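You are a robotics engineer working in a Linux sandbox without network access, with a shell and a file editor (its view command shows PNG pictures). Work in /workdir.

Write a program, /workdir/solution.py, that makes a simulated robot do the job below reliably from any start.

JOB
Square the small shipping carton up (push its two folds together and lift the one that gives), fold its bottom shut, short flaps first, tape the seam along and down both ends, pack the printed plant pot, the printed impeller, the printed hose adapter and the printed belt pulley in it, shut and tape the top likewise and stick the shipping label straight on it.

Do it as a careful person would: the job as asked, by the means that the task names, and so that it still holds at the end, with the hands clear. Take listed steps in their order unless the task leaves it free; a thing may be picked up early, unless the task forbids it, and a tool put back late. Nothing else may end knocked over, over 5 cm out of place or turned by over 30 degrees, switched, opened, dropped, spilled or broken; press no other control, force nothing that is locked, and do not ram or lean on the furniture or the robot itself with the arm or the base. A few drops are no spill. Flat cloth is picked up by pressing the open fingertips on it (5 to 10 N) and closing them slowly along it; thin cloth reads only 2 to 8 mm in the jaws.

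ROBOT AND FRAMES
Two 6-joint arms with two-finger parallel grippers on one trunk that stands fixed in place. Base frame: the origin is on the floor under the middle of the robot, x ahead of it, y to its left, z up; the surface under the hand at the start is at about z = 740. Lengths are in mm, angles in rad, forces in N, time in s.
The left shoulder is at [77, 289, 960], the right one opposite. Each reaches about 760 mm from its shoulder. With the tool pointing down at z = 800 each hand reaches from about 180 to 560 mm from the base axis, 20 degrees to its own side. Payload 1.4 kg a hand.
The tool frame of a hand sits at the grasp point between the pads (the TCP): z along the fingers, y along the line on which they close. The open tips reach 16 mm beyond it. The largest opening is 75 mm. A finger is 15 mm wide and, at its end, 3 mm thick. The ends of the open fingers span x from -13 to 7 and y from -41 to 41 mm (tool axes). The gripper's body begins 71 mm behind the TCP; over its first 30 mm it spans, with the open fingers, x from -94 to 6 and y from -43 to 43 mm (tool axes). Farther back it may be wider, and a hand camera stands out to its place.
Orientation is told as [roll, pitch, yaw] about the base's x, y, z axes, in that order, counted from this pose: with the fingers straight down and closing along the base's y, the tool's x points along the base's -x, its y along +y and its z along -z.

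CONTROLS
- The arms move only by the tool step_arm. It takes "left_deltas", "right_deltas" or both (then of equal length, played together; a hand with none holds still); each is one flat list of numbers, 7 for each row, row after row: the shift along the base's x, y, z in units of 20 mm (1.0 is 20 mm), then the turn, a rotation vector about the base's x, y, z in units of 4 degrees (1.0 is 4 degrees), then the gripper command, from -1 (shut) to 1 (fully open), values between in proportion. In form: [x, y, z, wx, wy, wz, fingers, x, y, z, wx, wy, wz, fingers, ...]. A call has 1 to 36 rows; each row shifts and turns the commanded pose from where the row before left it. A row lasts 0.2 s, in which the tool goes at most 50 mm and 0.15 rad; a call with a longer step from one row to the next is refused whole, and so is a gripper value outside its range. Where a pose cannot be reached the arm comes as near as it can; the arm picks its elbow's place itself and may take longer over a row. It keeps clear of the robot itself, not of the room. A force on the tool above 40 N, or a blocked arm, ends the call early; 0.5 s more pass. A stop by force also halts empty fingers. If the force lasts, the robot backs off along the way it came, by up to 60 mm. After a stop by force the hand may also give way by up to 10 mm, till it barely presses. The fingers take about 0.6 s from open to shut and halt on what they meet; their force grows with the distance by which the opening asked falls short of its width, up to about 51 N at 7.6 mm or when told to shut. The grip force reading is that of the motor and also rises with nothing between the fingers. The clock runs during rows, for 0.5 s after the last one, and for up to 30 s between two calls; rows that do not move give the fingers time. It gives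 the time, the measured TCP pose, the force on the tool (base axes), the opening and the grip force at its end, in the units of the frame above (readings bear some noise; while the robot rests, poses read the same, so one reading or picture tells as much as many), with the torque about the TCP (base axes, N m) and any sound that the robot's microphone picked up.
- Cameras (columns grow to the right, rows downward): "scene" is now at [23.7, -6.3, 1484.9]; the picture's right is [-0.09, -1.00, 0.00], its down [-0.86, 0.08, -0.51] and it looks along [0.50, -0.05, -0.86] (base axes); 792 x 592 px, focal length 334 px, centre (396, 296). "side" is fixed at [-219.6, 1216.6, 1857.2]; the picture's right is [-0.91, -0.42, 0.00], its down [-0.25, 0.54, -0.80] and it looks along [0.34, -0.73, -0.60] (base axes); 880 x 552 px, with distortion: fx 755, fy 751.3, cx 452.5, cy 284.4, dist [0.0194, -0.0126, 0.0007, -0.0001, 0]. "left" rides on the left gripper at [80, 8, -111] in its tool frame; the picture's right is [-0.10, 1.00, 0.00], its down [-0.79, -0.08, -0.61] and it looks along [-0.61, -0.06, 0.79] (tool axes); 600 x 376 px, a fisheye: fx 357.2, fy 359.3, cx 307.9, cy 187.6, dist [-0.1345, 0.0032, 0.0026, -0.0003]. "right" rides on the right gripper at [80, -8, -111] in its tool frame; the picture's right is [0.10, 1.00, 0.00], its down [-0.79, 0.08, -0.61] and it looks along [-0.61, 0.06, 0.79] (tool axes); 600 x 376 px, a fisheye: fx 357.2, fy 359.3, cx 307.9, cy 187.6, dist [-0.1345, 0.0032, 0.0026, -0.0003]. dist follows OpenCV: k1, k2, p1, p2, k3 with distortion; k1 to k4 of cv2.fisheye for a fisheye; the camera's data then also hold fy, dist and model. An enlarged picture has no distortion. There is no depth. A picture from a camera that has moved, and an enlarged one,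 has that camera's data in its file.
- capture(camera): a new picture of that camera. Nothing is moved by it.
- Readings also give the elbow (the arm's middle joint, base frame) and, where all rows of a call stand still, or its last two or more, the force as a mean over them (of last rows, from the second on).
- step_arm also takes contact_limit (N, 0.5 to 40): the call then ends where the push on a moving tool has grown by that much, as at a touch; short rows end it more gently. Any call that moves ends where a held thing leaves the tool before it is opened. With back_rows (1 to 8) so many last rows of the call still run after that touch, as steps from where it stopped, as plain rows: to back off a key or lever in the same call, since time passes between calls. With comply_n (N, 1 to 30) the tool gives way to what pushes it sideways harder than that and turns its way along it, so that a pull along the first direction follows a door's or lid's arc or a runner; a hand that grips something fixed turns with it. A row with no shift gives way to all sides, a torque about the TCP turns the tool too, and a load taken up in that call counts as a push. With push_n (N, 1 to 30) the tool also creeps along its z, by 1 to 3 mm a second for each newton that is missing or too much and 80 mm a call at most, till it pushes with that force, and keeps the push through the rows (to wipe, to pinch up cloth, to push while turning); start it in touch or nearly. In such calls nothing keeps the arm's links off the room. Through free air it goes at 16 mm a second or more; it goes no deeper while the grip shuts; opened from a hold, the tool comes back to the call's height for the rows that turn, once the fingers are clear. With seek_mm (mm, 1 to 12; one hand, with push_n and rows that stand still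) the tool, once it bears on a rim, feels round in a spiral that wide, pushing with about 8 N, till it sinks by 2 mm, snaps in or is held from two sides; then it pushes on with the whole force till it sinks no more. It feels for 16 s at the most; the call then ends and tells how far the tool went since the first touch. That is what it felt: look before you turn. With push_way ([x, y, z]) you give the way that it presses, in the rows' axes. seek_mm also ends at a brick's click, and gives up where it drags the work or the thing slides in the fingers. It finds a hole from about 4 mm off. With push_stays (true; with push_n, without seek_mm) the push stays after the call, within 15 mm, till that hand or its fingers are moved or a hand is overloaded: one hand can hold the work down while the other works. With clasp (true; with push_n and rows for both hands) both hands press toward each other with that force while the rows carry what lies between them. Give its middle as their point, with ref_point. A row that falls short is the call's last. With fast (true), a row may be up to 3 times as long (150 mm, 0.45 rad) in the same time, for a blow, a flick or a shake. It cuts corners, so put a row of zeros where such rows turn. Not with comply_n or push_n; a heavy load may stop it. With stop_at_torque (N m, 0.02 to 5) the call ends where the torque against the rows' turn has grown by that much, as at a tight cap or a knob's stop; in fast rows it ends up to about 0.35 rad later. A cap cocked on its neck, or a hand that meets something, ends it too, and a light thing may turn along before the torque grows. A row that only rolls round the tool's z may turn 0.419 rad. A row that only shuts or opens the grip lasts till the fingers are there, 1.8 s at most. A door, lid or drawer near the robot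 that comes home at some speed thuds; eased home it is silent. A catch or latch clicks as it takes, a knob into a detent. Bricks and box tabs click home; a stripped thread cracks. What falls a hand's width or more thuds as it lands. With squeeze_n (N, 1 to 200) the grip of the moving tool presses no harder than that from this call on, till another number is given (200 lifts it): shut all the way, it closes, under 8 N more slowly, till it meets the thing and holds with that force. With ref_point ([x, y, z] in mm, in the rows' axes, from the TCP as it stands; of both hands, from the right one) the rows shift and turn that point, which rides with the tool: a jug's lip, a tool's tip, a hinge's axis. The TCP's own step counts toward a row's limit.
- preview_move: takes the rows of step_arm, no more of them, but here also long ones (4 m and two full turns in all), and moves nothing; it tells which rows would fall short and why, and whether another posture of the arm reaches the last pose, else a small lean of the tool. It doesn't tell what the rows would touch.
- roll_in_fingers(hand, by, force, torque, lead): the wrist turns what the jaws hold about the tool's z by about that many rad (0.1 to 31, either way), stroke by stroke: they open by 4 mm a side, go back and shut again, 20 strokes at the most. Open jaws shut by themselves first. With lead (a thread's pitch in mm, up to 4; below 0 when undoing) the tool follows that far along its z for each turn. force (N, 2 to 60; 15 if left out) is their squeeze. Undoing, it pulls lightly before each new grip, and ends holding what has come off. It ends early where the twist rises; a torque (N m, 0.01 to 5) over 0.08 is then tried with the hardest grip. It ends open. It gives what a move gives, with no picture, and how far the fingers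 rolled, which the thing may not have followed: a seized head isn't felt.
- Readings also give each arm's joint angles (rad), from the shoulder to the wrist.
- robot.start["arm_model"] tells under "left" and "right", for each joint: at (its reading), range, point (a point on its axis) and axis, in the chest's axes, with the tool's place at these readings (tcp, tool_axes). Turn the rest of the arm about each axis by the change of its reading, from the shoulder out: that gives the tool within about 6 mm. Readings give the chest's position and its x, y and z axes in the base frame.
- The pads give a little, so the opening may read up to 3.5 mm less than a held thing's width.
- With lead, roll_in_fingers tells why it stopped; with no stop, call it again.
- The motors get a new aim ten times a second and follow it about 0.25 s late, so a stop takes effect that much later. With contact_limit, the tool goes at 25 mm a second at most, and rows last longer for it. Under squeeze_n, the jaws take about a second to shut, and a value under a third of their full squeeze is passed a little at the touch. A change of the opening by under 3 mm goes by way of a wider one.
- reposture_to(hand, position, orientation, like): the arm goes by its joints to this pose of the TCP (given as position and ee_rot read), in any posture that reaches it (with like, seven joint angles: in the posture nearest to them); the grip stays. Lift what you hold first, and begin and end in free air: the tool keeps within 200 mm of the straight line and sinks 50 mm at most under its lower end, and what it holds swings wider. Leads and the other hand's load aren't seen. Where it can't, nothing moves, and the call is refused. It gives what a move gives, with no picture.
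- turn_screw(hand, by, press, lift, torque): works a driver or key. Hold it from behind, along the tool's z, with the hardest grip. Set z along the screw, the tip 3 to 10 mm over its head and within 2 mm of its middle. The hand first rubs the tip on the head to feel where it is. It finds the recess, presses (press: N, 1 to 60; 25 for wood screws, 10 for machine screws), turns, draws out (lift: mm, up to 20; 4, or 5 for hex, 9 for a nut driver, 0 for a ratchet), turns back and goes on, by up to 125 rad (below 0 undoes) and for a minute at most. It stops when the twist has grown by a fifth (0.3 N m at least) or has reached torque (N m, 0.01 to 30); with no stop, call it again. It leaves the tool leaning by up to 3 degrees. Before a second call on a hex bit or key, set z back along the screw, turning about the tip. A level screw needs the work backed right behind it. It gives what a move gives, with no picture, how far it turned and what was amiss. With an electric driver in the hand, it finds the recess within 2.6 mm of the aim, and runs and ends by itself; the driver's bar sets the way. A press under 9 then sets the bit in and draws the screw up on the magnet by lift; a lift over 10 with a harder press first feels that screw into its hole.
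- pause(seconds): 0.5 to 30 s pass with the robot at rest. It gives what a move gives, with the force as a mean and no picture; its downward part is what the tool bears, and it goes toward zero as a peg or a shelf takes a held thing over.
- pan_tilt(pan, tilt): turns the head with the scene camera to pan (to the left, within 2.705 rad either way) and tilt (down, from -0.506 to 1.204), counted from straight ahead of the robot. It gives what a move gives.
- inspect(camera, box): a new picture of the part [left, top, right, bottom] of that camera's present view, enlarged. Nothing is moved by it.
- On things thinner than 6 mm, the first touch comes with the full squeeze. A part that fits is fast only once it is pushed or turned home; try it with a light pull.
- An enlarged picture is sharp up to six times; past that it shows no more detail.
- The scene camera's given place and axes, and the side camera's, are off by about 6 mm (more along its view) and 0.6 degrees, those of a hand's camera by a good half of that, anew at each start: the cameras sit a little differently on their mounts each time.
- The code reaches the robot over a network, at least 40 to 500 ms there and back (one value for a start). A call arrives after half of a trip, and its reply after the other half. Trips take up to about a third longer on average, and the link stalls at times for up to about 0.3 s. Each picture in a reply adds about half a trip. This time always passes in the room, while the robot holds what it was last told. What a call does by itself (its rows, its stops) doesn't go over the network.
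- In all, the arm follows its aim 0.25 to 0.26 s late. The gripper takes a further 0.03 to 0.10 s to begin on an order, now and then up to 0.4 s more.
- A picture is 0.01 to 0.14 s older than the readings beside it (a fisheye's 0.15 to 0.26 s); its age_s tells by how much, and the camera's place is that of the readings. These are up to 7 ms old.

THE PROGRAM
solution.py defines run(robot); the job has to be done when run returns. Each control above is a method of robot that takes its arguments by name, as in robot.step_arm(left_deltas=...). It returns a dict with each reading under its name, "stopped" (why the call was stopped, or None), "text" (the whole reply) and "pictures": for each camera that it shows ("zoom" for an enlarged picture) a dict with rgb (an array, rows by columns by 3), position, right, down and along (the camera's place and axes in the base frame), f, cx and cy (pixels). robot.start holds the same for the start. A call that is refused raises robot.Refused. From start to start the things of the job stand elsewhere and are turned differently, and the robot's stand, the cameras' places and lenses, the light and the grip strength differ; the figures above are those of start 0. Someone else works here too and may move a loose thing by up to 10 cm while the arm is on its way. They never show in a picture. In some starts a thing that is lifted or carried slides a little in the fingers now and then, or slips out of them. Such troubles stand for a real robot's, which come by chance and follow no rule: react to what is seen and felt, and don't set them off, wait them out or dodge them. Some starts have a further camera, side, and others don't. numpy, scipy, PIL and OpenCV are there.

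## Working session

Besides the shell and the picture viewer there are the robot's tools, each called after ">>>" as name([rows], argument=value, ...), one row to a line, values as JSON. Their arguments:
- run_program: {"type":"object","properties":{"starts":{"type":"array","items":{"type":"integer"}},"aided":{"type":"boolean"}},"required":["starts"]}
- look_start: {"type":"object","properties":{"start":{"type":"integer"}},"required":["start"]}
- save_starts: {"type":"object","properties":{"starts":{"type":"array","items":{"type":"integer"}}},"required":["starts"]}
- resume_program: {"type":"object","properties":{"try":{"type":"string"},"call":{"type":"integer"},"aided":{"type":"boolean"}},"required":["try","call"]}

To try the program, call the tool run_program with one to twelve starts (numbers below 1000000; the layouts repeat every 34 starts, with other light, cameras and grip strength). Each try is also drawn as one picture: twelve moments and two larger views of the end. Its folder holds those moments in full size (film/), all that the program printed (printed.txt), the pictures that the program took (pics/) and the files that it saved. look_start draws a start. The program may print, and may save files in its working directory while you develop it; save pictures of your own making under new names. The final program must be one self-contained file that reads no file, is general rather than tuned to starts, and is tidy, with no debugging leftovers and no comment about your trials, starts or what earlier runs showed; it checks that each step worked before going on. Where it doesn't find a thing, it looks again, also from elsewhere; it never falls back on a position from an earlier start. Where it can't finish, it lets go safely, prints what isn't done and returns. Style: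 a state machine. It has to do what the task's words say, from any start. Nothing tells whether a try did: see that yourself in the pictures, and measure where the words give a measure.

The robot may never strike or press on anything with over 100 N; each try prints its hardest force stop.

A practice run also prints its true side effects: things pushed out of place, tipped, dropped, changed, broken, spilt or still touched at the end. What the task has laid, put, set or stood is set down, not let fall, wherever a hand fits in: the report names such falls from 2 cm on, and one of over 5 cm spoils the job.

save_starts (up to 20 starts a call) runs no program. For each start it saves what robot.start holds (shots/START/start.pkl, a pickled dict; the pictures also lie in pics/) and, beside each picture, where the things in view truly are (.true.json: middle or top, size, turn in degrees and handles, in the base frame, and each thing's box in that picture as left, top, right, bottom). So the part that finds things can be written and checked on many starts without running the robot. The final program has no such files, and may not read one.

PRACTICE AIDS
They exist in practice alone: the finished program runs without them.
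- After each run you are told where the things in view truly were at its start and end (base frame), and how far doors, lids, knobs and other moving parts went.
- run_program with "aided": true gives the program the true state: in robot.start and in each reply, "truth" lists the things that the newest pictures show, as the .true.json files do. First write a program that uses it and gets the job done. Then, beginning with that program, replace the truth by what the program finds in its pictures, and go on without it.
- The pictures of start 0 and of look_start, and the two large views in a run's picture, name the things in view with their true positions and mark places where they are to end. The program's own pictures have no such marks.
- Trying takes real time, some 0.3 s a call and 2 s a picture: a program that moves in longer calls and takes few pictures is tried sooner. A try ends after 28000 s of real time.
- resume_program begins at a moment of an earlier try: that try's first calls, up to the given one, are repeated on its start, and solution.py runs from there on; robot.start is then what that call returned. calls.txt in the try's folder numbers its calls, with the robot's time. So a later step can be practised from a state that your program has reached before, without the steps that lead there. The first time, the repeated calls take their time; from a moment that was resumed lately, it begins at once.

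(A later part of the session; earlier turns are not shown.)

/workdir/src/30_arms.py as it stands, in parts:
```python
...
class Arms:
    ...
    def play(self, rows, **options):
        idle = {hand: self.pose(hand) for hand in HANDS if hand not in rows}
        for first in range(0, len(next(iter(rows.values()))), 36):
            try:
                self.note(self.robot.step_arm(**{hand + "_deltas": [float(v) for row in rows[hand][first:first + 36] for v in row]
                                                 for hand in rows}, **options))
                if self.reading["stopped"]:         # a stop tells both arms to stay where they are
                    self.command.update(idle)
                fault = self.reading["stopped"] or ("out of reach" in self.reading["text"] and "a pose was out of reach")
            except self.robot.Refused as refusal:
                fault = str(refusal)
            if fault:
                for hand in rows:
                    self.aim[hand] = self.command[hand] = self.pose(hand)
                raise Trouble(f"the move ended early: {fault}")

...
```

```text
truly, at the end (base frame, mm): small shipping carton middle [518.0, -41.0, 792.0], turned -52.0 degrees; printed plant pot middle [456.0, -111.0, 769.0], turned 34.0 degrees; small shipping carton inside top [458.0, -88.0, 748.0], turned -52.0 degrees; printed impeller middle [511.0, -134.0, 760.0], turned 75.0 degrees; printed hose adapter middle [447.0, -45.0, 766.0], turned -131.0 degrees; printed belt pulley middle [397.0, -37.0, 758.0], turned -125.0 degrees; shipping label middle [443.0, -97.0, 845.0], turned -142.0 degrees; small shipping carton back top flap middle [431.0, -117.0, 843.0], turned to 90.3 degrees (shut 90.0, open 0.0); small shipping carton right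 top flap middle [504.0, -149.0, 839.0], turned to 90.4 degrees (shut 90.0, open 0.0)
truly, parts that move: small shipping carton left bottom flap turns from 90 (shut) to 0 (open) degrees: 0 at the start, 0 to 165.7 on the way, 89.7 at the end; small shipping carton left wall turns from 90 (shut) to 0 (open) degrees: 2 at the start, 2 to 129.5 on the way, 87.5 at the end; small shipping carton front bottom flap turns from 90 (shut) to 0 (open) degrees: 0 at the start, -0.1 to 90.6 on the way, 90 at the end; small shipping carton left top flap turns from 90 (shut) to 0 (open) degrees: 0 at the start, -18.7 to 156.1 on the way, 94.7 at the end; small shipping carton back bottom flap turns from 90 (shut) to 0 (open) degrees: 0 at the start, -3.2 to 90.5 on the way, 90 at the end; small shipping carton front top flap turns from 90 (shut) to 0 (open) degrees: 0 at the start, -27.4 to 90.4 on the way, 90.3 at the end; small shipping carton back wall turns from 90 (shut) to 0 (open) degrees: 178 at the start, 45.1 to 178 on the way, 92.5 at the end; small shipping carton back top flap turns from 90 (shut) to 0 (open) degrees: 0 at the start, -28 to 90.4 on the way, 90.3 at the end

start 43: the program ran to its end; ended at 1277 s after 616 calls; force stops 0; side effects: none; picture: runs/128_start43/film.png
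truly, at the start (base frame, mm): small shipping carton middle [380.0, 35.0, 742.0], turned -90.0 degrees; printed plant pot middle [262.0, 386.0, 764.0], turned -70.0 degrees; small shipping carton inside top [335.0, 35.0, 818.0], turned -90.0 degrees; printed impeller middle [272.0, 264.0, 753.0], turned -128.0 degrees; printed hose adapter middle [229.0, -287.0, 759.0], turned 144.0 degrees; printed belt pulley middle [264.0, -362.0, 751.0], turned -97.0 degrees; shipping label middle [492.0, 257.0, 815.0], turned -45.0 degrees; small shipping carton back bottom flap middle [291.0, -115.0, 751.0], turned to 0.0 degrees (shut 90.0, open 0.0); small shipping carton back wall middle [380.0, -115.0, 751.0], turned to 178.0 degrees (shut 90.0, open 0.0); small shipping carton back top flap middle [469.0, -115.0, 751.0], turned to 0.0 degrees (shut 90.0, open 0.0); small shipping carton front bottom flap middle [291.0, 35.0, 742.0], turned to 0.0 degrees (shut 90.0, open 0.0); small shipping carton left bottom flap middle [295.0, 70.0, 748.0], turned to 0.0 degrees (shut 90.0, open 0.0); small shipping carton left wall middle [380.0, 70.0, 748.0], turned to 2.0 degrees (shut 90.0, open 0.0); small shipping carton front top flap middle [469.0, 35.0, 742.0], turned to 0.0 degrees (shut 90.0, open 0.0); small shipping carton left top flap middle [465.0, 70.0, 748.0], turned to 0.0 degrees (shut 90.0, open 0.0); label feeder middle [511.0, 276.0, 777.0], turned -45.0 degrees
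truly, at the end (base frame, mm): small shipping carton middle [493.0, -31.0, 792.0], turned -40.0 degrees; printed plant pot middle [443.0, -119.0, 767.0], turned 180.0 degrees; small shipping carton inside top [444.0, -90.0, 748.0], turned -40.0 degrees; printed impeller middle [516.0, -128.0, 760.0], turned 129.0 degrees; printed hose adapter middle [438.0, -70.0, 765.0], turned -22.0 degrees; printed belt pulley middle [375.0, -76.0, 758.0], turned 141.0 degrees; shipping label middle [427.0, -102.0, 845.0], turned -127.0 degrees; small shipping carton back top flap middle [423.0, -123.0, 843.0], turned to 90.2 degrees (shut 90.0, open 0.0); small shipping carton right top flap middle [502.0, -140.0, 839.0], turned to 90.7 degrees (shut 90.0, open 0.0); small shipping carton back wall middle [399.0, -153.0, 792.0], turned to 92.0 degrees (shut 90.0, open 0.0); small shipping carton front top flap middle [469.0, -61.0, 843.0], turned to 90.4 degrees (shut 90.0, open 0.0)
truly, parts that move: small shipping carton back bottom flap turns from 90 (shut) to 0 (open) degrees: 0 at the start, -2.2 to 90.8 on the way, 90 at the end; small shipping carton back wall turns from 90 (shut) to 0 (open) degrees: 178 at the start, 45 to 178 on the way, 92 at the end; small shipping carton back top flap turns from 90 (shut) to 0 (open) degrees: 0 at the start, -23.4 to 90.4 on the way, 90.2 at the end; small shipping carton front bottom flap turns from 90 (shut) to 0 (open) degrees: 0 at the start, -0.1 to 90.7 on the way, 90 at the end; small shipping carton left bottom flap turns from 90 (shut) to 0 (open) degrees: 0 at the start, 0 to 168.2 on the way, 89.7 at the end; small shipping carton left wall turns from 90 (shut) to 0 (open) degrees: 2 at the start, 2 to 135 on the way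, 88 at the end; small shipping carton front top flap turns from 90 (shut) to 0 (open) degrees: 0 at the start, -22.7 to 90.5 on the way, 90.4 at the end; small shipping carton left top flap turns from 90 (shut) to 0 (open) degrees: 0 at the start, -22.7 to 156.1 on the way, 94.7 at the end

start 48: the program ran to its end; ended at 1210 s after 620 calls; force stops 0; side effects: none; picture: runs/128_start48/film.png
truly, at the start (base frame, mm): small shipping carton middle [505.0, 58.0, 742.0], turned -78.0 degrees; printed plant pot middle [425.0, 374.0, 764.0], turned 14.0 degrees; small shipping carton inside top [462.0, 49.0, 818.0], turned -78.0 degrees; printed impeller middle [378.0, 241.0, 753.0], turned -127.0 degrees; printed hose adapter middle [444.0, -263.0, 759.0], turned 175.0 degrees; printed belt pulley middle [408.0, -430.0, 751.0], turned 77.0 degrees; shipping label middle [545.0, 311.0, 815.0], turned -74.0 degrees; small shipping carton back bottom flap middle [449.0, -106.0, 751.0], turned to 0.0 degrees (shut 90.0, open 0.0); steel thumb nut middle [450.0, 600.0, 749.0], turned -90.0 degrees; cooling duct middle [455.0, 482.0, 750.0], turned -90.0 degrees; small shipping carton front bottom flap middle [418.0, 41.0, 742.0], turned to 0.0 degrees (shut 90.0, open 0.0); small shipping carton left bottom flap middle [415.0, 76.0, 748.0], turned to 0.0 degrees (shut 90.0, open 0.0); small shipping carton back wall middle [536.0, -88.0, 751.0], turned to 178.0 degrees (shut 90.0, open 0.0); silicone heater cover middle [540.0, 470.0, 751.0], turned -90.0 degrees; small shipping carton left wall middle [498.0, 93.0, 748.0], turned to 2.0 degrees (shut 90.0, open 0.0); small shipping carton back top flap middle [623.0, -70.0, 751.0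], turned to 0.0 degrees (shut 90.0, open 0.0)
truly, at the end (base frame, mm): small shipping carton middle [534.0, 10.0, 792.0], turned -37.0 degrees; printed plant pot middle [486.0, -75.0, 767.0], turned 14.0 degrees; small shipping carton inside top [488.0, -52.0, 748.0], turned -37.0 degrees; printed impeller middle [569.0, -77.0, 760.0], turned 143.0 degrees; printed hose adapter middle [492.0, -23.0, 764.0], turned -144.0 degrees; printed belt pulley middle [430.0, -24.0, 758.0], turned 150.0 degrees; shipping label middle [467.0, -72.0, 846.0], turned -130.0 degrees; small shipping carton back top flap middle [465.0, -83.0, 843.0], turned to 90.2 degrees (shut 90.0, open 0.0); small shipping carton right top flap middle [547.0, -96.0, 839.0], turned to 90.5 degrees (shut 90.0, open 0.0); small shipping carton back wall middle [442.0, -113.0, 792.0], turned to 90.0 degrees (shut 90.0, open 0.0)
truly, parts that move: small shipping carton back bottom flap turns from 90 (shut) to 0 (open) degrees: 0 at the start, 0 to 91 on the way, 90 at the end; small shipping carton front bottom flap turns from 90 (shut) to 0 (open) degrees: 0 at the start, -0.1 to 91.1 on the way, 90 at the end; small shipping carton left bottom flap turns from 90 (shut) to 0 (open) degrees: 0 at the start, 0 to 160.8 on the way, 89.7 at the end; small shipping carton back wall turns from 90 (shut) to 0 (open) degrees: 178 at the start, 45 to 178 on the way, 90 at the end; small shipping carton left wall turns from 90 (shut) to 0 (open) degrees: 2 at the start, 2 to 135 on the way, 90 at the end; small shipping carton back top flap turns from 90 (shut) to 0 (open) degrees: 0 at the start, -24.6 to 90.4 on the way, 90.2 at the end; small shipping carton left top flap turns from 90 (shut) to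 0 (open) degrees: 0 at the start, -30.5 to 156 on the way, 94.6 at the end; small shipping carton front top flap turns from 90 (shut) to 0 (open) degrees: 0 at the start, -20.2 to 90.4 on the way, 90.3 at the end

start 52: the program ran to its end; ended at 1367 s after 726 calls; force stops 0; side effects: none; picture: runs/128_start52/film.png
truly, at the start (base frame, mm): small shipping carton middle [517.0, 66.0, 742.0], turned -107.0 degrees; printed plant pot middle [477.0, 252.0, 764.0], turned 31.0 degrees; small shipping carton inside top [475.0, 79.0, 818.0], turned -107.0 degrees; printed impeller middle [330.0, 293.0, 753.0], turned 8.0 degrees; printed hose adapter middle [352.0, -212.0, 759.0], turned -62.0 degrees; printed belt pulley middle [385.0, -379.0, 751.0], turned -9.0 degrees; shipping label middle [592.0, 307.0, 815.0], turned -45.0 degrees; small shipping carton back bottom flap middle [388.0, -51.0, 751.0], turned to 0.0 degrees (shut 90.0, open 0.0); small shipping carton back wall middle [473.0, -78.0, 751.0], turned to 178.0 degrees (shut 90.0, open 0.0); small shipping carton front bottom flap middle [433.0, 92.0, 742.0], turned to 0.0 degrees (shut 90.0, open 0.0); small shipping carton left bottom flap middle [447.0, 124.0, 748.0], turned to 0.0 degrees (shut 90.0, open 0.0); small shipping carton back top flap middle [558.0, -104.0, 751.0], turned to 0.0 degrees (shut 90.0, open 0.0); small shipping carton left wall middle [528.0, 99.0, 748.0], turned to 2.0 degrees (shut 90.0, open 0.0); small shipping carton front top flap middle [602.0, 39.0, 742.0], turned to 0.0 degrees (shut 90.0, open 0.0); label feeder middle [611.0, 326.0, 777.0], turned -45.0 degrees; small shipping carton left top flap middle [609.0, 74.0, 748.0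], turned to 0.0 degrees (shut 90.0, open 0.0)
truly, at the end (base frame, mm): small shipping carton middle [494.0, -17.0, 792.0], turned -38.0 degrees; printed plant pot middle [448.0, -107.0, 769.0], turned -47.0 degrees; small shipping carton inside top [446.0, -77.0, 748.0], turned -38.0 degrees; printed impeller middle [514.0, -109.0, 760.0], turned 7.0 degrees; printed hose adapter middle [428.0, -36.0, 766.0], turned 20.0 degrees; printed belt pulley middle [368.0, -44.0, 758.0], turned -139.0 degrees; shipping label middle [625.0, 277.0, 815.0], turned -94.0 degrees; small shipping carton back top flap middle [423.0, -108.0, 843.0], turned to 90.3 degrees (shut 90.0, open 0.0)
truly, parts that move: small shipping carton back bottom flap turns from 90 (shut) to 0 (open) degrees: 0 at the start, -1.3 to 90.7 on the way, 90 at the end; small shipping carton back wall turns from 90 (shut) to 0 (open) degrees: 178 at the start, 45 to 178 on the way, 90.4 at the end; small shipping carton front bottom flap turns from 90 (shut) to 0 (open) degrees: 0 at the start, -0.1 to 91.2 on the way, 90 at the end; small shipping carton left bottom flap turns from 90 (shut) to 0 (open) degrees: 0 at the start, 0 to 165 on the way, 89.7 at the end; small shipping carton back top flap turns from 90 (shut) to 0 (open) degrees: 0 at the start, -25.1 to 90.4 on the way, 90.3 at the end; small shipping carton left wall turns from 90 (shut) to 0 (open) degrees: 2 at the start, 2 to 135 on the way, 89.6 at the end; small shipping carton front top flap turns from 90 (shut) to 0 (open) degrees: 0 at the start, -26.6 to 90.3 on the way, 90.2 at the end; small shipping carton left top flap turns from 90 (shut) to 0 (open) degrees: 0 at the start, -18.2 to 150.8 on the way, 91.2 at the end

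start 55: the program ran to its end; ended at 1328 s after 647 calls; force stops 0; side effects: none; picture: runs/128_start55/film.png
truly, at the start (base frame, mm): small shipping carton middle [430.0, 35.0, 742.0], turned -90.0 degrees; printed plant pot middle [374.0, 238.0, 764.0], turned -108.0 degrees; small shipping carton inside top [385.0, 35.0, 818.0], turned -90.0 degrees; printed impeller middle [607.0, 79.0, 753.0], turned -5.0 degrees; printed hose adapter middle [350.0, -300.0, 759.0], turned -50.0 degrees; printed belt pulley middle [330.0, -470.0, 751.0], turned -92.0 degrees; shipping label middle [542.0, 257.0, 815.0], turned -45.0 degrees; small shipping carton back bottom flap middle [341.0, -115.0, 751.0], turned to 0.0 degrees (shut 90.0, open 0.0); small shipping carton left bottom flap middle [345.0, 70.0, 748.0], turned to 0.0 degrees (shut 90.0, open 0.0); small shipping carton back wall middle [430.0, -115.0, 751.0], turned to 178.0 degrees (shut 90.0, open 0.0); small shipping carton left wall middle [430.0, 70.0, 748.0], turned to 2.0 degrees (shut 90.0, open 0.0); small shipping carton front bottom flap middle [341.0, 35.0, 742.0], turned to 0.0 degrees (shut 90.0, open 0.0); small shipping carton left top flap middle [515.0, 70.0, 748.0], turned to 0.0 degrees (shut 90.0, open 0.0); small shipping carton back top flap middle [519.0, -115.0, 751.0], turned to 0.0 degrees (shut 90.0, open 0.0); label feeder middle [561.0, 276.0, 777.0], turned -45.0 degrees; small shipping carton front top flap middle [519.0, 35.0, 742.0], turned to 0.0 degrees (shut 90.0, open 0.0)
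truly, at the end (base frame, mm): small shipping carton middle [483.0, -7.0, 792.0], turned -32.0 degrees; printed plant pot middle [441.0, -100.0, 769.0], turned -118.0 degrees; small shipping carton inside top [442.0, -72.0, 748.0], turned -32.0 degrees; printed impeller middle [507.0, -101.0, 760.0], turned -18.0 degrees; printed hose adapter middle [430.0, -47.0, 765.0], turned 93.0 degrees; printed belt pulley middle [370.0, -51.0, 758.0], turned 83.0 degrees; shipping label middle [415.0, -89.0, 845.0], turned -122.0 degrees; small shipping carton back top flap middle [419.0, -104.0, 843.0], turned to 90.3 degrees (shut 90.0, open 0.0); small shipping carton right top flap middle [504.0, -110.0, 839.0], turned to 90.6 degrees (shut 90.0, open 0.0); small shipping carton back wall middle [399.0, -136.0, 792.0], turned to 89.0 degrees (shut 90.0, open 0.0)
truly, parts that move: small shipping carton back bottom flap turns from 90 (shut) to 0 (open) degrees: 0 at the start, -1.5 to 90.7 on the way, 90 at the end; small shipping carton left bottom flap turns from 90 (shut) to 0 (open) degrees: 0 at the start, 0 to 157.7 on the way, 89.7 at the end; small shipping carton back wall turns from 90 (shut) to 0 (open) degrees: 178 at the start, 45 to 178 on the way, 89 at the end; small shipping carton left wall turns from 90 (shut) to 0 (open) degrees: 2 at the start, 2 to 135 on the way, 91 at the end; small shipping carton front bottom flap turns from 90 (shut) to 0 (open) degrees: 0 at the start, -0.1 to 90.9 on the way, 90 at the end; small shipping carton left top flap turns from 90 (shut) to 0 (open) degrees: 0 at the start, -21.4 to 156.1 on the way, 94.6 at the end; small shipping carton back top flap turns from 90 (shut) to 0 (open) degrees: 0 at the start, -27.5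 to 90.5 on the way, 90.3 at the end; small shipping carton front top flap turns from 90 (shut) to 0 (open) degrees: 0 at the start, -19 to 90.5 on the way, 90.3 at the end

start 57: the program ran to its end; ended at 1127 s after 538 calls; force stops 0; side effects: none; picture: runs/128_start57/film.png
truly, at the start (base frame, mm): small shipping carton middle [530.0, 135.0, 742.0], turned -90.0 degrees; printed plant pot middle [489.0, 470.0, 764.0], turned -124.0 degrees; small shipping carton inside top [485.0, 135.0, 818.0], turned -90.0 degrees; printed impeller middle [428.0, 348.0, 753.0], turned -103.0 degrees; printed hose adapter middle [440.0, -166.0, 759.0], turned 170.0 degrees; printed belt pulley middle [398.0, -336.0, 751.0], turned -43.0 degrees; shipping label middle [642.0, 357.0, 815.0], turned -45.0 degrees; small shipping carton back bottom flap middle [441.0, -15.0, 751.0], turned to 0.0 degrees (shut 90.0, open 0.0); small shipping carton right bottom flap middle [445.0, -50.0, 744.0], turned to -0.0 degrees (shut 90.0, open 0.0); cooling duct middle [455.0, 582.0, 750.0], turned -90.0 degrees; steel thumb nut middle [450.0, 700.0, 749.0], turned -90.0 degrees; small shipping carton front bottom flap middle [441.0, 135.0, 742.0], turned to 0.0 degrees (shut 90.0, open 0.0); small shipping carton back wall middle [530.0, -15.0, 751.0], turned to 178.0 degrees (shut 90.0, open 0.0); small shipping carton left bottom flap middle [445.0, 170.0, 748.0], turned to 0.0 degrees (shut 90.0, open 0.0); silicone heater cover middle [540.0, 570.0, 751.0], turned -90.0 degrees; small shipping carton left wall middle [530.0, 170.0, 748.0], turned to 2.0 degrees (shut 90.0, open 0.0)
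truly, at the end (base frame, mm): small shipping carton middle [529.0, 11.0, 792.0], turned -43.0 degrees; printed plant pot middle [470.0, -73.0, 767.0], turned 143.0 degrees; small shipping carton inside top [477.0, -46.0, 748.0], turned -43.0 degrees; printed impeller middle [538.0, -85.0, 760.0], turned -153.0 degrees; printed hose adapter middle [471.0, -13.0, 765.0], turned -86.0 degrees; printed belt pulley middle [409.0, -20.0, 758.0], turned 105.0 degrees; shipping label middle [466.0, -58.0, 845.0], turned -132.0 degrees
truly, parts that move: small shipping carton back bottom flap turns from 90 (shut) to 0 (open) degrees: 0 at the start, -3.3 to 90.6 on the way, 90 at the end; small shipping carton right bottom flap turns from 90 (shut) to 0 (open) degrees: -0 at the start, -0 to 168.3 on the way, 89.7 at the end; small shipping carton front bottom flap turns from 90 (shut) to 0 (open) degrees: 0 at the start, -0.1 to 90.7 on the way, 90 at the end; small shipping carton back wall turns from 90 (shut) to 0 (open) degrees: 178 at the start, 45 to 178 on the way, 92.5 at the end; small shipping carton left bottom flap turns from 90 (shut) to 0 (open) degrees: 0 at the start, 0 to 171.1 on the way, 89.7 at the end; small shipping carton left wall turns from 90 (shut) to 0 (open) degrees: 2 at the start, 2 to 135 on the way, 87.5 at the end; small shipping carton back top flap turns from 90 (shut) to 0 (open) degrees: 0 at the start, -27.5 to 90.4 on the way, 90.3 at the end; small shipping carton front top flap turns from 90 (shut) to 0 (open) degrees: 0 at the start, -17.9 to 90.4 on the way, 90.3 at the end
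```

```bash
cd /workdir && for d in runs/128_start*; do echo "--- $(basename $d)"; grep "^##\|^== stopped\|EXC" $d/log.txt | sed 's/the move ended early: //; s/; the commanded pose.*//' | cut -c1-130 | uniq -c; done
```

```text
--- 128_start35
      1 ##  make_room: a pose was out of reach
      1 ##  make_room: stopped in row 3 (left hand): the held thing left the tool
      1 ##  pack: stopped in row 5 (left hand): the held thing left the tool
      5 ##  fetch_label: the label was not found
      1 ##  Not done: stick the label on
--- 128_start38
      1 ##  pack: the impeller was not under the hand
      1 ##  The job is done.
--- 128_start39
      1 ##  The job is done.
--- 128_start41
      5 ##  survey: the belt pulley was not found
      1 ##  Not done: square the carton up; fold its bottom shut; tape its bottom; pack the parts; fold its top shut; tape its top; put th
--- 128_start42
      1 ##  The job is done.
--- 128_start43
      1 ##  make_room: the hose adapter was not under the hand
      1 ##  tape: stopped in row 1 (right hand): the held thing left the tool
      1 ##  return_gun: a pose was out of reach
      1 ##  The job is done.
--- 128_start44
      1 ##  tape: the roller did not bear on the carton
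      1 ##  The job is done.
--- 128_start48
      1 ##  pack: stopped in row 1 (left hand): the held thing left the tool
      1 ##  The job is done.
--- 128_start52
      1 ##  make_room: the plant pot was not under the hand
      1 ##  tape: the roller did not bear on the carton
      1 ##  stick_label: the label is not in the hand
      4 ##  fetch_label: the label was not found
      1 ##  Not done: stick the label on
--- 128_start55
      1 ##  pack: stopped in row 3 (left hand): the held thing left the tool
      1 ##  return_gun: a pose was out of reach
      1 ##  The job is done.
--- 128_start57
      1 ##  The job is done.
--- 128_start69
      2 ##  make_room: a pose was out of reach
      1 ##  make_room: stopped in row 4 (left hand): the force on the tool passed its limit at 62 N (the readings are from after the stop)
      2 ##  make_room: a pose was out of reach
      1 ##  make_room: stopped in row 4 (left hand): the force on the tool passed its limit at 46 N (the readings are from after the stop)
      1 ##  make_room: a pose was out of reach
      1 ##  pack: the hose adapter was not under the hand
      1 ##  The job is done.
```

```bash
cd /workdir; ./lf 128 start35 fetch_label | head -80; echo ------; ./lf 128 start52 fetch_label | head -80
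```

```text
=== /workdir/runs/128_start35
== fetch_label call 627
   > find_label #628 None | 310,16,740 y-136.0 t0
   > find_label #629 None | 310,16,740 y-136.0 t0
   > find_label #631 None | 310,16,740 y-136.0 t0
   > find_label #633 None | 310,16,740 y-136.0 t0
   > find_label #635 None | 310,16,740 y-136.0 t0
   > find_label #637 None | 310,16,740 y-136.0 t0
   > find_label #639 None | 310,16,740 y-136.0 t0
##  fetch_label: the label was not found
== recover call 639
#641 1271s let_go:102 tra |l 393,300,1220 e-1,0,0 F1,1,0
#643 1273s let_go:102 tra |r 391,-302,1220 e-3,-2,0 F0,0,0 w55.7
#645 1275s let_go:108 tra |l 393,300,1220 e-1,0,0 F-1,1,0 |r 393,-300,1219 e-1,0,-1 F0,-1,-2 w55.7
== fetch_label call 645
   > find_label #646 None | 310,16,740 y-136.0 t0
   > find_label #647 None | 310,16,740 y-136.0 t0
   > find_label #649 None | 310,16,740 y-136.0 t0
   > find_label #651 None | 310,16,740 y-136.0 t0
   > find_label #653 None | 310,16,740 y-136.0 t0
   > find_label #655 None | 310,16,740 y-136.0 t0
   > find_label #657 None | 310,16,740 y-136.0 t0
##  fetch_label: the label was not found
== recover call 657
#659 1287s let_go:102 tra |l 394,300,1220 e0,0,0 F0,1,0
#661 1289s let_go:102 tra |r 393,-300,1219 e-1,0,-1 F0,0,0 w55.7
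#663 1291s let_go:108 tra |l 394,300,1220 e0,0,0 F0,1,0 |r 393,-300,1219 e-1,0,-1 F-1,0,-1 w55.7
== fetch_label call 663
   > find_label #664 None | 310,16,740 y-136.0 t0
   > find_label #665 None | 310,16,740 y-136.0 t0
   > find_label #667 None | 310,16,740 y-136.0 t0
   > find_label #669 None | 310,16,740 y-136.0 t0
   > find_label #671 None | 310,16,740 y-136.0 t0
   > find_label #673 None | 310,16,740 y-136.0 t0
   > find_label #675 None | 310,16,740 y-136.0 t0
##  fetch_label: the label was not found
== recover call 675
#677 1303s let_go:102 tra |l 394,300,1220 e0,0,0 F0,1,0
#679 1305s let_go:102 tra |r 393,-300,1219 e-1,0,-1 F-1,-1,0 w55.7
#681 1307s let_go:108 tra |l 394,300,1220 e0,0,0 F0,0,1 |r 393,-300,1219 e-1,0,-1 F-1,-1,-1 w55.7
== fetch_label call 681
   > find_label #682 None | 310,16,740 y-136.0 t0
   > find_label #683 None | 310,16,740 y-136.0 t0
   > find_label #685 None | 310,16,740 y-136.0 t0
   > find_label #687 None | 310,16,740 y-136.0 t0
   > find_label #689 None | 310,16,740 y-136.0 t0
   > find_label #691 None | 310,16,740 y-136.0 t0
   > find_label #693 None | 310,16,740 y-136.0 t0
##  fetch_label: the label was not found
== recover call 693
#695 1319s let_go:102 tra |l 394,300,1220 e0,0,0 F0,0,1
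#697 1321s let_go:102 tra |r 393,-300,1219 e-1,0,-1 F-1,0,0 w55.7
#699 1323s let_go:108 tra |l 394,300,1220 e0,0,0 F0,0,0 |r 393,-300,1219 e-1,0,-1 F0,-1,0 w55.7
== fetch_label call 699
   > find_label #700 None | 310,16,740 y-136.0 t0
   > find_label #701 None | 310,16,740 y-136.0 t0
   > find_label #703 None | 310,16,740 y-136.0 t0
   > find_label #705 None | 310,16,740 y-136.0 t0
   > find_label #707 None | 310,16,740 y-136.0 t0
   > find_label #709 None | 310,16,740 y-136.0 t0
   > find_label #711 None | 310,16,740 y-136.0 t0
##  fetch_label: the label was not found
== recover call 711
#713 1335s let_go:102 tra |l 394,300,1220 e0,0,0 F-1,0,0
#715 1337s let_go:102 tra |r 393,-300,1219 e-1,0,-1 F0,0,0 w55.7
#717 1339s let_go:108 tra |l 394,300,1220 e0,0,0 F0,0,0 |r 393,-300,1219 e-1,0,-1 F0,-1,0 w55.7
== fetch_label call 717
#719 1342s let_go:102 tra |l 394,300,1220 e0,0,0 F1,0,2
#721 1344s let_go:102 tra |r 393,-300,1220 e-1,0,0 F0,0,0 w55.7
#723 1346s let_go:108 tra |l 394,300,1220 e0,0,0 F0,-1,0 |r 393,-300,1220 e-1,0,0 F0,-1,0 w55.7
#725 1349s let_go:102 tra |l 394,300,1220 e0,0,0 F1,0,0
#727 1351s let_go:102 tra |r 393,-300,1219 e-1,0,-1 F1,0,1 w55.7
#729 1353s let_go:108 tra |l 394,300,1220 e0,0,0 F0,0,0 |r 393,-300,1220 e0,0,0 F0,0,0 w55.7
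#733 1357s let_go:102 tra |l 394,300,1220 e0,0,0 F-1,0,0
#735 1359s let_go:102 tra |r 394,-300,1219 e0,0,-1 F0,0,1 w55.7
#737 1361s let_go:108 tra |l 394,300,1220 e0,0,0 F0,0,1 |r 394,-300,1219 e0,0,-1 F0,0,0 w55.7
#741 1365s let_go:102 tra |l 394,300,1220 e0,0,0 F0,0,2
#743 1367s let_go:102 tra |r 394,-300,1219 e0,0,-1 F0,0,1 w55.7
#745 1369s let_go:108 tra |l 394,300,1220 e0,0,0 F0,0,0 |r 394,-300,1219 e0,0,-1 F0,0,-1 w55.7
##  Not done: stick the label on
------
=== /workdir/runs/128_start52
== fetch_label call 602
   > find_label #603 592,307,-136 | 592,307,815 y-45.0 t0
#604 1237s fetch_labe:882 tra |l 582,293,856 e4,-2,3 F-2,2,4 g35
#609 1245s fetch_labe:884 fet |l 542,255,829 e4,-1,-4 F1,1,-3 g35
#610 1246s pinch_labe:895 pin |l 536,251,814 e2,0,1 F-3,1,3 w36.0 g0
#611 1247s pinch_labe:896 set |l 536,251,814 e4,-1,1 F5,0,-4 w36.0 g0
#612 1249s pinch_labe:899 pin |l 561,276,807 e1,-2,1 F-4,1,4 w36.0 g0
#613 1250s pinch_labe:900 fin |l 560,275,808 e1,-2,1 F-3,1,2 g48
#614 1255s fetch_labe:887 fet |l 502,219,887 e2,0,-4 F5,0,-4 g39
#615 1256s fetch_labe:889 fet |l 502,219,933 e2,1,-4 F4,-3,-2 g39
== stick_label call 615
   > fit_carton #616 446,-78,142 [] q0.97 | C 494,-17,792 y-38.0 t90
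#617 1261s stick_labe:923 tra |l 372,-43,933 e3,0,0 F0,0,2 g39
   > fit_carton #618 443,-75,142 [] q0.88 | C 494,-17,792 y-38.0 t90
   > refine_label #619 None from [402.8 -69.7 141.7] | 625,277,815 y-94.0 t0 C 494,-17,792 y-38.0 t90
##  stick_label: the label is not in the hand
== recover call 619
#621 1266s draw_back:121 dra |l 367,-35,975 e3,1,-4 F3,0,-2
#622 1270s let_go:102 tra |l 396,299,1216 e3,-1,-4 F1,-2,-2
#624 1271s let_go:102 tra |r 396,-298,1219 e2,2,-1 F0,0,-1 w55.8
#626 1273s let_go:108 tra |l 395,300,1219 e1,0,-1 F0,-2,-2 |r 395,-299,1219 e1,1,-1 F0,0,-1 w55.8
== stick_label call 626
== fetch_label call 626
   > find_label #627 None | 625,277,815 y-94.0 t0
   > find_label #628 None | 625,277,815 y-94.0 t0
   > find_label #630 None | 625,277,815 y-94.0 t0
   > find_label #632 None | 625,277,815 y-94.0 t0
   > find_label #634 None | 625,277,815 y-94.0 t0
   > find_label #636 None | 625,277,815 y-94.0 t0
   > find_label #638 None | 625,277,815 y-94.0 t0
##  fetch_label: the label was not found
== recover call 638
#640 1285s let_go:102 tra |l 395,300,1219 e1,0,-1 F0,-1,-1
#642 1287s let_go:102 tra |r 395,-300,1219 e1,0,-1 F-1,1,-1 w55.8
#644 1289s let_go:108 tra |l 394,300,1219 e1,0,-1 F-1,-1,-1 |r 395,-300,1219 e1,0,-1 F0,1,-1 w55.8
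== fetch_label call 644
   > find_label #645 None | 625,277,815 y-94.0 t0
   > find_label #646 None | 625,277,815 y-94.0 t0
   > find_label #648 None | 625,277,815 y-94.0 t0
   > find_label #650 None | 625,277,815 y-94.0 t0
   > find_label #652 None | 625,277,815 y-94.0 t0
   > find_label #654 None | 625,277,815 y-94.0 t0
   > find_label #656 None | 625,277,815 y-94.0 t0
##  fetch_label: the label was not found
== recover call 656
#658 1301s let_go:102 tra |l 394,300,1220 e0,0,0 F0,-1,0
#660 1303s let_go:102 tra |r 395,-300,1219 e1,0,-1 F-1,0,0 w55.8
#662 1305s let_go:108 tra |l 394,300,1220 e0,0,0 F0,0,-1 |r 395,-300,1219 e1,0,-1 F0,1,-1 w55.8
== fetch_label call 662
   > find_label #663 None | 625,277,815 y-94.0 t0
   > find_label #664 None | 625,277,815 y-94.0 t0
   > find_label #666 None | 625,277,815 y-94.0 t0
   > find_label #668 None | 625,277,815 y-94.0 t0
   > find_label #670 None | 625,277,815 y-94.0 t0
   > find_label #672 None | 625,277,815 y-94.0 t0
   > find_label #674 None | 625,277,815 y-94.0 t0
##  fetch_label: the label was not found
== recover call 674
#676 1317s let_go:102 tra |l 395,301,1220 e1,1,0 F-1,0,-1
#678 1319s let_go:102 tra |r 395,-300,1220 e1,0,0 F0,1,1 w55.8
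#680 1321s let_go:108 tra |l 395,301,1220 e1,1,0 F0,-1,0 |r 395,-300,1220 e1,0,0 F1,1,-1 w55.8
== fetch_label call 680
   > find_label #681 None | 625,277,815 y-94.0 t0
   > find_label #682 None | 625,277,815 y-94.0 t0
   > find_label #684 None | 625,277,815 y-94.0 t0
   > find_label #686 None | 625,277,815 y-94.0 t0
   > find_label #688 None | 625,277,815 y-94.0 t0
   > find_label #690 None | 625,277,815 y-94.0 t0
   > find_label #692 None | 625,277,815 y-94.0 t0
##  fetch_label: the label was not found
== recover call 692
#694 1333s let_go:102 tra |l 395,301,1220 e1,1,0 F0,-1,0
#696 1335s let_go:102 tra |r 395,-300,1220 e1,0,0 F1,0,0 w55.8
#698 1337s let_go:108 tra |l 395,301,1220 e1,1,0 F-1,0,0 |r 394,-301,1220 e1,-1,0 F2,1,2 w55.8
== fetch_label call 698
#700 1340s let_go:102 tra |l 395,301,1220 e1,1,0 F0,-1,0
#702 1342s let_go:102 tra |r 395,-301,1220 e1,-1,0 F0,1,0 w55.8
#704 1344s let_go:108 tra |l 395,301,1220 e1,1,0 F1,-1,-1 |r 395,-301,1220 e1,-1,0 F0,1,0 w55.8
#706 1347s let_go:102 tra |l 395,301,1220 e1,1,0 F0,-1,-1
```

```bash
cd /workdir; grep -n "def " src/60_job.py | tr '\n' ' ' | cut -c1-4000; echo; sed -n '/def fetch_label/,/def smooth_label/p' src/60_job.py
```

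```text
10:def together(aims_of, values): 18:    def __init__(self, robot): 37:    def run(self): 42:    def step(self): 56:    def finished(self, step): 61:    def recover(self): 68:    def give_up(self): 76:    def return_label(self): 83:    def let_go(self): 110:    def draw_back(self, hand): 123:    def look_for_lost(self, part): 134:    def over_carton(self, point, margin): 140:    def travel(self, without=None, speed=36, **goals): 146:    def rest(self, *hands): 149:    def search(self, what, finder): 162:    def look_for_gun(self): 163:        def finder(view): 171:    def without_gun(self, view): 176:    def look_for_part(self, part, view=None): 177:        def finder(view): 182:    def look_for_label(self): 188:    def carton_view(self, height=80): 194:    def look_at_carton(self, shape, *extra, least=.75): 207:    def survey(self): 222:    def make_room(self): 230:    def set_aside(self, move): 235:    def stand_part(self, spot): 244:    def reach_round(self, hand, aim_of, spot, refine, thing): 277:    def pick(self, hand, part, tilt): 295:    def check_carried(self): 299:    def set_down(self, hand, aim): 309:    def fetch_gun(self): 315:    def carry_gun(self, spot): 320:    def take_up_gun(self): 329:    def take_gun(self, grip): 341:    def lay_gun(self, spot): 356:    def look_for_flat(self): 361:    def slide(self, goal, aim_of, height, shape): 368:        def dragging(hand, share): 377:    def align(self): 386:    def check_carton(self, bodies): 399:    def pin(self, flat): 420:    def square(self): 433:    def raise_fold(self, pin, flat, height, stages, seconds): 437:        def raising(hand, stage): 451:    def look_at_lying_carton(self): 461:    def square_again(self): 471:    def clasp(self, quarter, share, shape, spots): 475:        def beside(lift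, *pressing): 489:    def carry_carton(self, quarter, shape, turned=0): 498:        def carrying(hand, stage): 507:    def unclasp(self): 513:    def look_at_tube(self): 517:    def true_up(self): 525:    def stand_up(self): 545:    def open_shape(self, near, far): 548:    def look_at_open_carton(self): 552:    def face_open_carton(self, part=None): 568:    def crease_short_flaps(self): 589:    def fold_short_flaps(self): 604:    def draw_carton(self, start, goal, far): 610:    def fold_long_flaps(self): 628:        def folding(hand, angle): 645:    def fold_near_flap(self, folding, carton, far): 657:    def hold_long_flaps(self, far): 675:    def refold_long_flaps(self): 689:    def look_at_shut_carton(self): 693:    def tape(self): 701:        def roller(along, up, pitch, force=0 * Z): 704:        def roller_error(): 707:        def correct(shift): 711:        def sighted(along): 714:        def press(stage, force, pull=0, slant=0, **left): 772:    def check_tape(self): 783:    def turn_over(self): 802:    def spread(self, long): 808:        def spreading(hand, stage): 811:        def pressing(angle): 828:    def spread_long_flaps(self): 833:    def spread_short_flaps(self): 839:    def pack(self): 868:    def return_gun(self): 877:    def fetch_label(self): 892:    def pinch_label(self, grip): 909:    def holds_label(self): 913:    def stick_label(self): 919:        def holding(spot, height, back=0, tilt=35): 944:    def look_at_label(self): 948:    def smooth_label(self): 968:    def smooth(self, label, along, force): 973:def run(robot): 

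    def fetch_label(self):
        """Feels for the feeder's top, pinches the label's free end, but not the plate under it, and peels it off."""
        arms, label = self.arms, self.look_for_label()
        skew, tilt = best_label_grip(label, self.scene.boxes("feeder"))
        over = feeder_aim(label, skew, tilt)
        self.travel(left=over.shifted(20 * Z))
        height = LABEL_HEIGHT + 14 - arms.touch(50, left=(over, -Z))["left"]
        arms.move(12, left=[over, over.shifted(55 * label.along)])
        self.empty_grip = arms.grip_force("left")
        grip = self.pinch_label(label_aim(label, height, skew, tilt, 14))
        arms.move(6, left=[grip.shifted(back * label.along + up * Z) for back, up in ((18, 8), (60, 32), (85, 85))])
        self.skew, self.retry, arms.burden["left"] = skew, "stick_label", label_burden(skew)
        arms.move(12, left=grip.shifted(85 * label.along + 130 * Z))
        return "stick_label"

    def pinch_label(self, grip):
        """Pinches farther in where that misses the label, and farther out where it takes the plate too. Gives the grip that holds."""
        arms, inward = self.arms, unit(level(grip.axes[:, 2]))
        arms.move(10, left=grip.back(38).opened(36))
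        arms.settle("left")
        step = 38 * grip.axes[:, 2]
        for _ in range(5):
            arms.move(8, left=arms.aim["left"].shifted(step))
            thick = arms.fingers("left", SHUT) > 1.2
            if self.holds_label() and not thick:
                return grip
            arms.fingers("left", 36)
            step = (-9 if thick else 10) * inward
            grip = grip.shifted(step)
        arms.move(10, left=grip.back(60))
        raise Trouble("the label was not gripped")

    def holds_label(self):
        """The label is so thin that it may show only in the force of the fingers."""
        return self.arms.width("left") > .05 or abs(self.arms.grip_force("left") - self.empty_grip) > 4

    def stick_label(self):
        """Checks how the label hangs, lays it on the carton, and presses it on from its far end as the left hand lets go."""
        if self.skew is None:
            return "fetch_label"
        arms, carton, skew = self.arms, self.look_at_shut_carton(), self.skew

        def holding(spot, height, back=0, tilt=35):
            return label_aim(Spot(*spot.at(back)[:2], spot.yaw), UPRIGHT + height, skew, tilt)

        shown = Spot(*self.eyes.camera.on_level(self.eyes.camera.pixels(carton.at(0, 0, UPRIGHT)), TABLE + UPRIGHT + 65)[:2], carton.yaw)
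        self.travel(speed=22, left=holding(shown, 85, 0, 5))
        self.check_carton(standing_shape(UPRIGHT))
        seen = refine_label(self.eyes.close_up(carton.at(0, 0, UPRIGHT), 170), carton, shown, 86, 5)
        if not seen:
            raise Trouble("the label is not in the hand")
        goal = label_goal(carton)
        askew = wrap(seen.yaw - shown.yaw)
        held = Spot(*(goal.origin + shown.origin - seen.origin)[:2], goal.yaw).turned(np.clip(askew, -1.5, 1.5) - askew, goal.origin)
        arms.move(10, 4, left=[holding(held, 110, 0, 20), holding(held, 100)])
        arms.move(5, left=holding(held, 19))
        self.skew, arms.burden["left"], self.retry = None, None, "smooth_label"
        label = self.look_at_label() or goal
        with suppress(Trouble):
            self.travel(right=smoothing_aim(label, -38, UPRIGHT + 40))
            self.smooth(label, -38, 8)
        arms.fingers("left", 8)
        arms.move(4, left=[holding(held, *stage) for stage in ((21, 12), (33, 22, 40), (48, 32, 45), (68, 42, 50), (103, 50, 55))])
        self.rest("left")
        arms.move(10, right=[arms.aim["right"].free(), arms.aim["right"].free().shifted(35 * Z)])
        return "smooth_label"

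    def look_at_label(self):
        carton = self.scene.carton
        return refine_label(self.eyes.close_up(carton.at(0, 0, UPRIGHT), 170), carton, label_goal(carton))

    def smooth_label(self):
```

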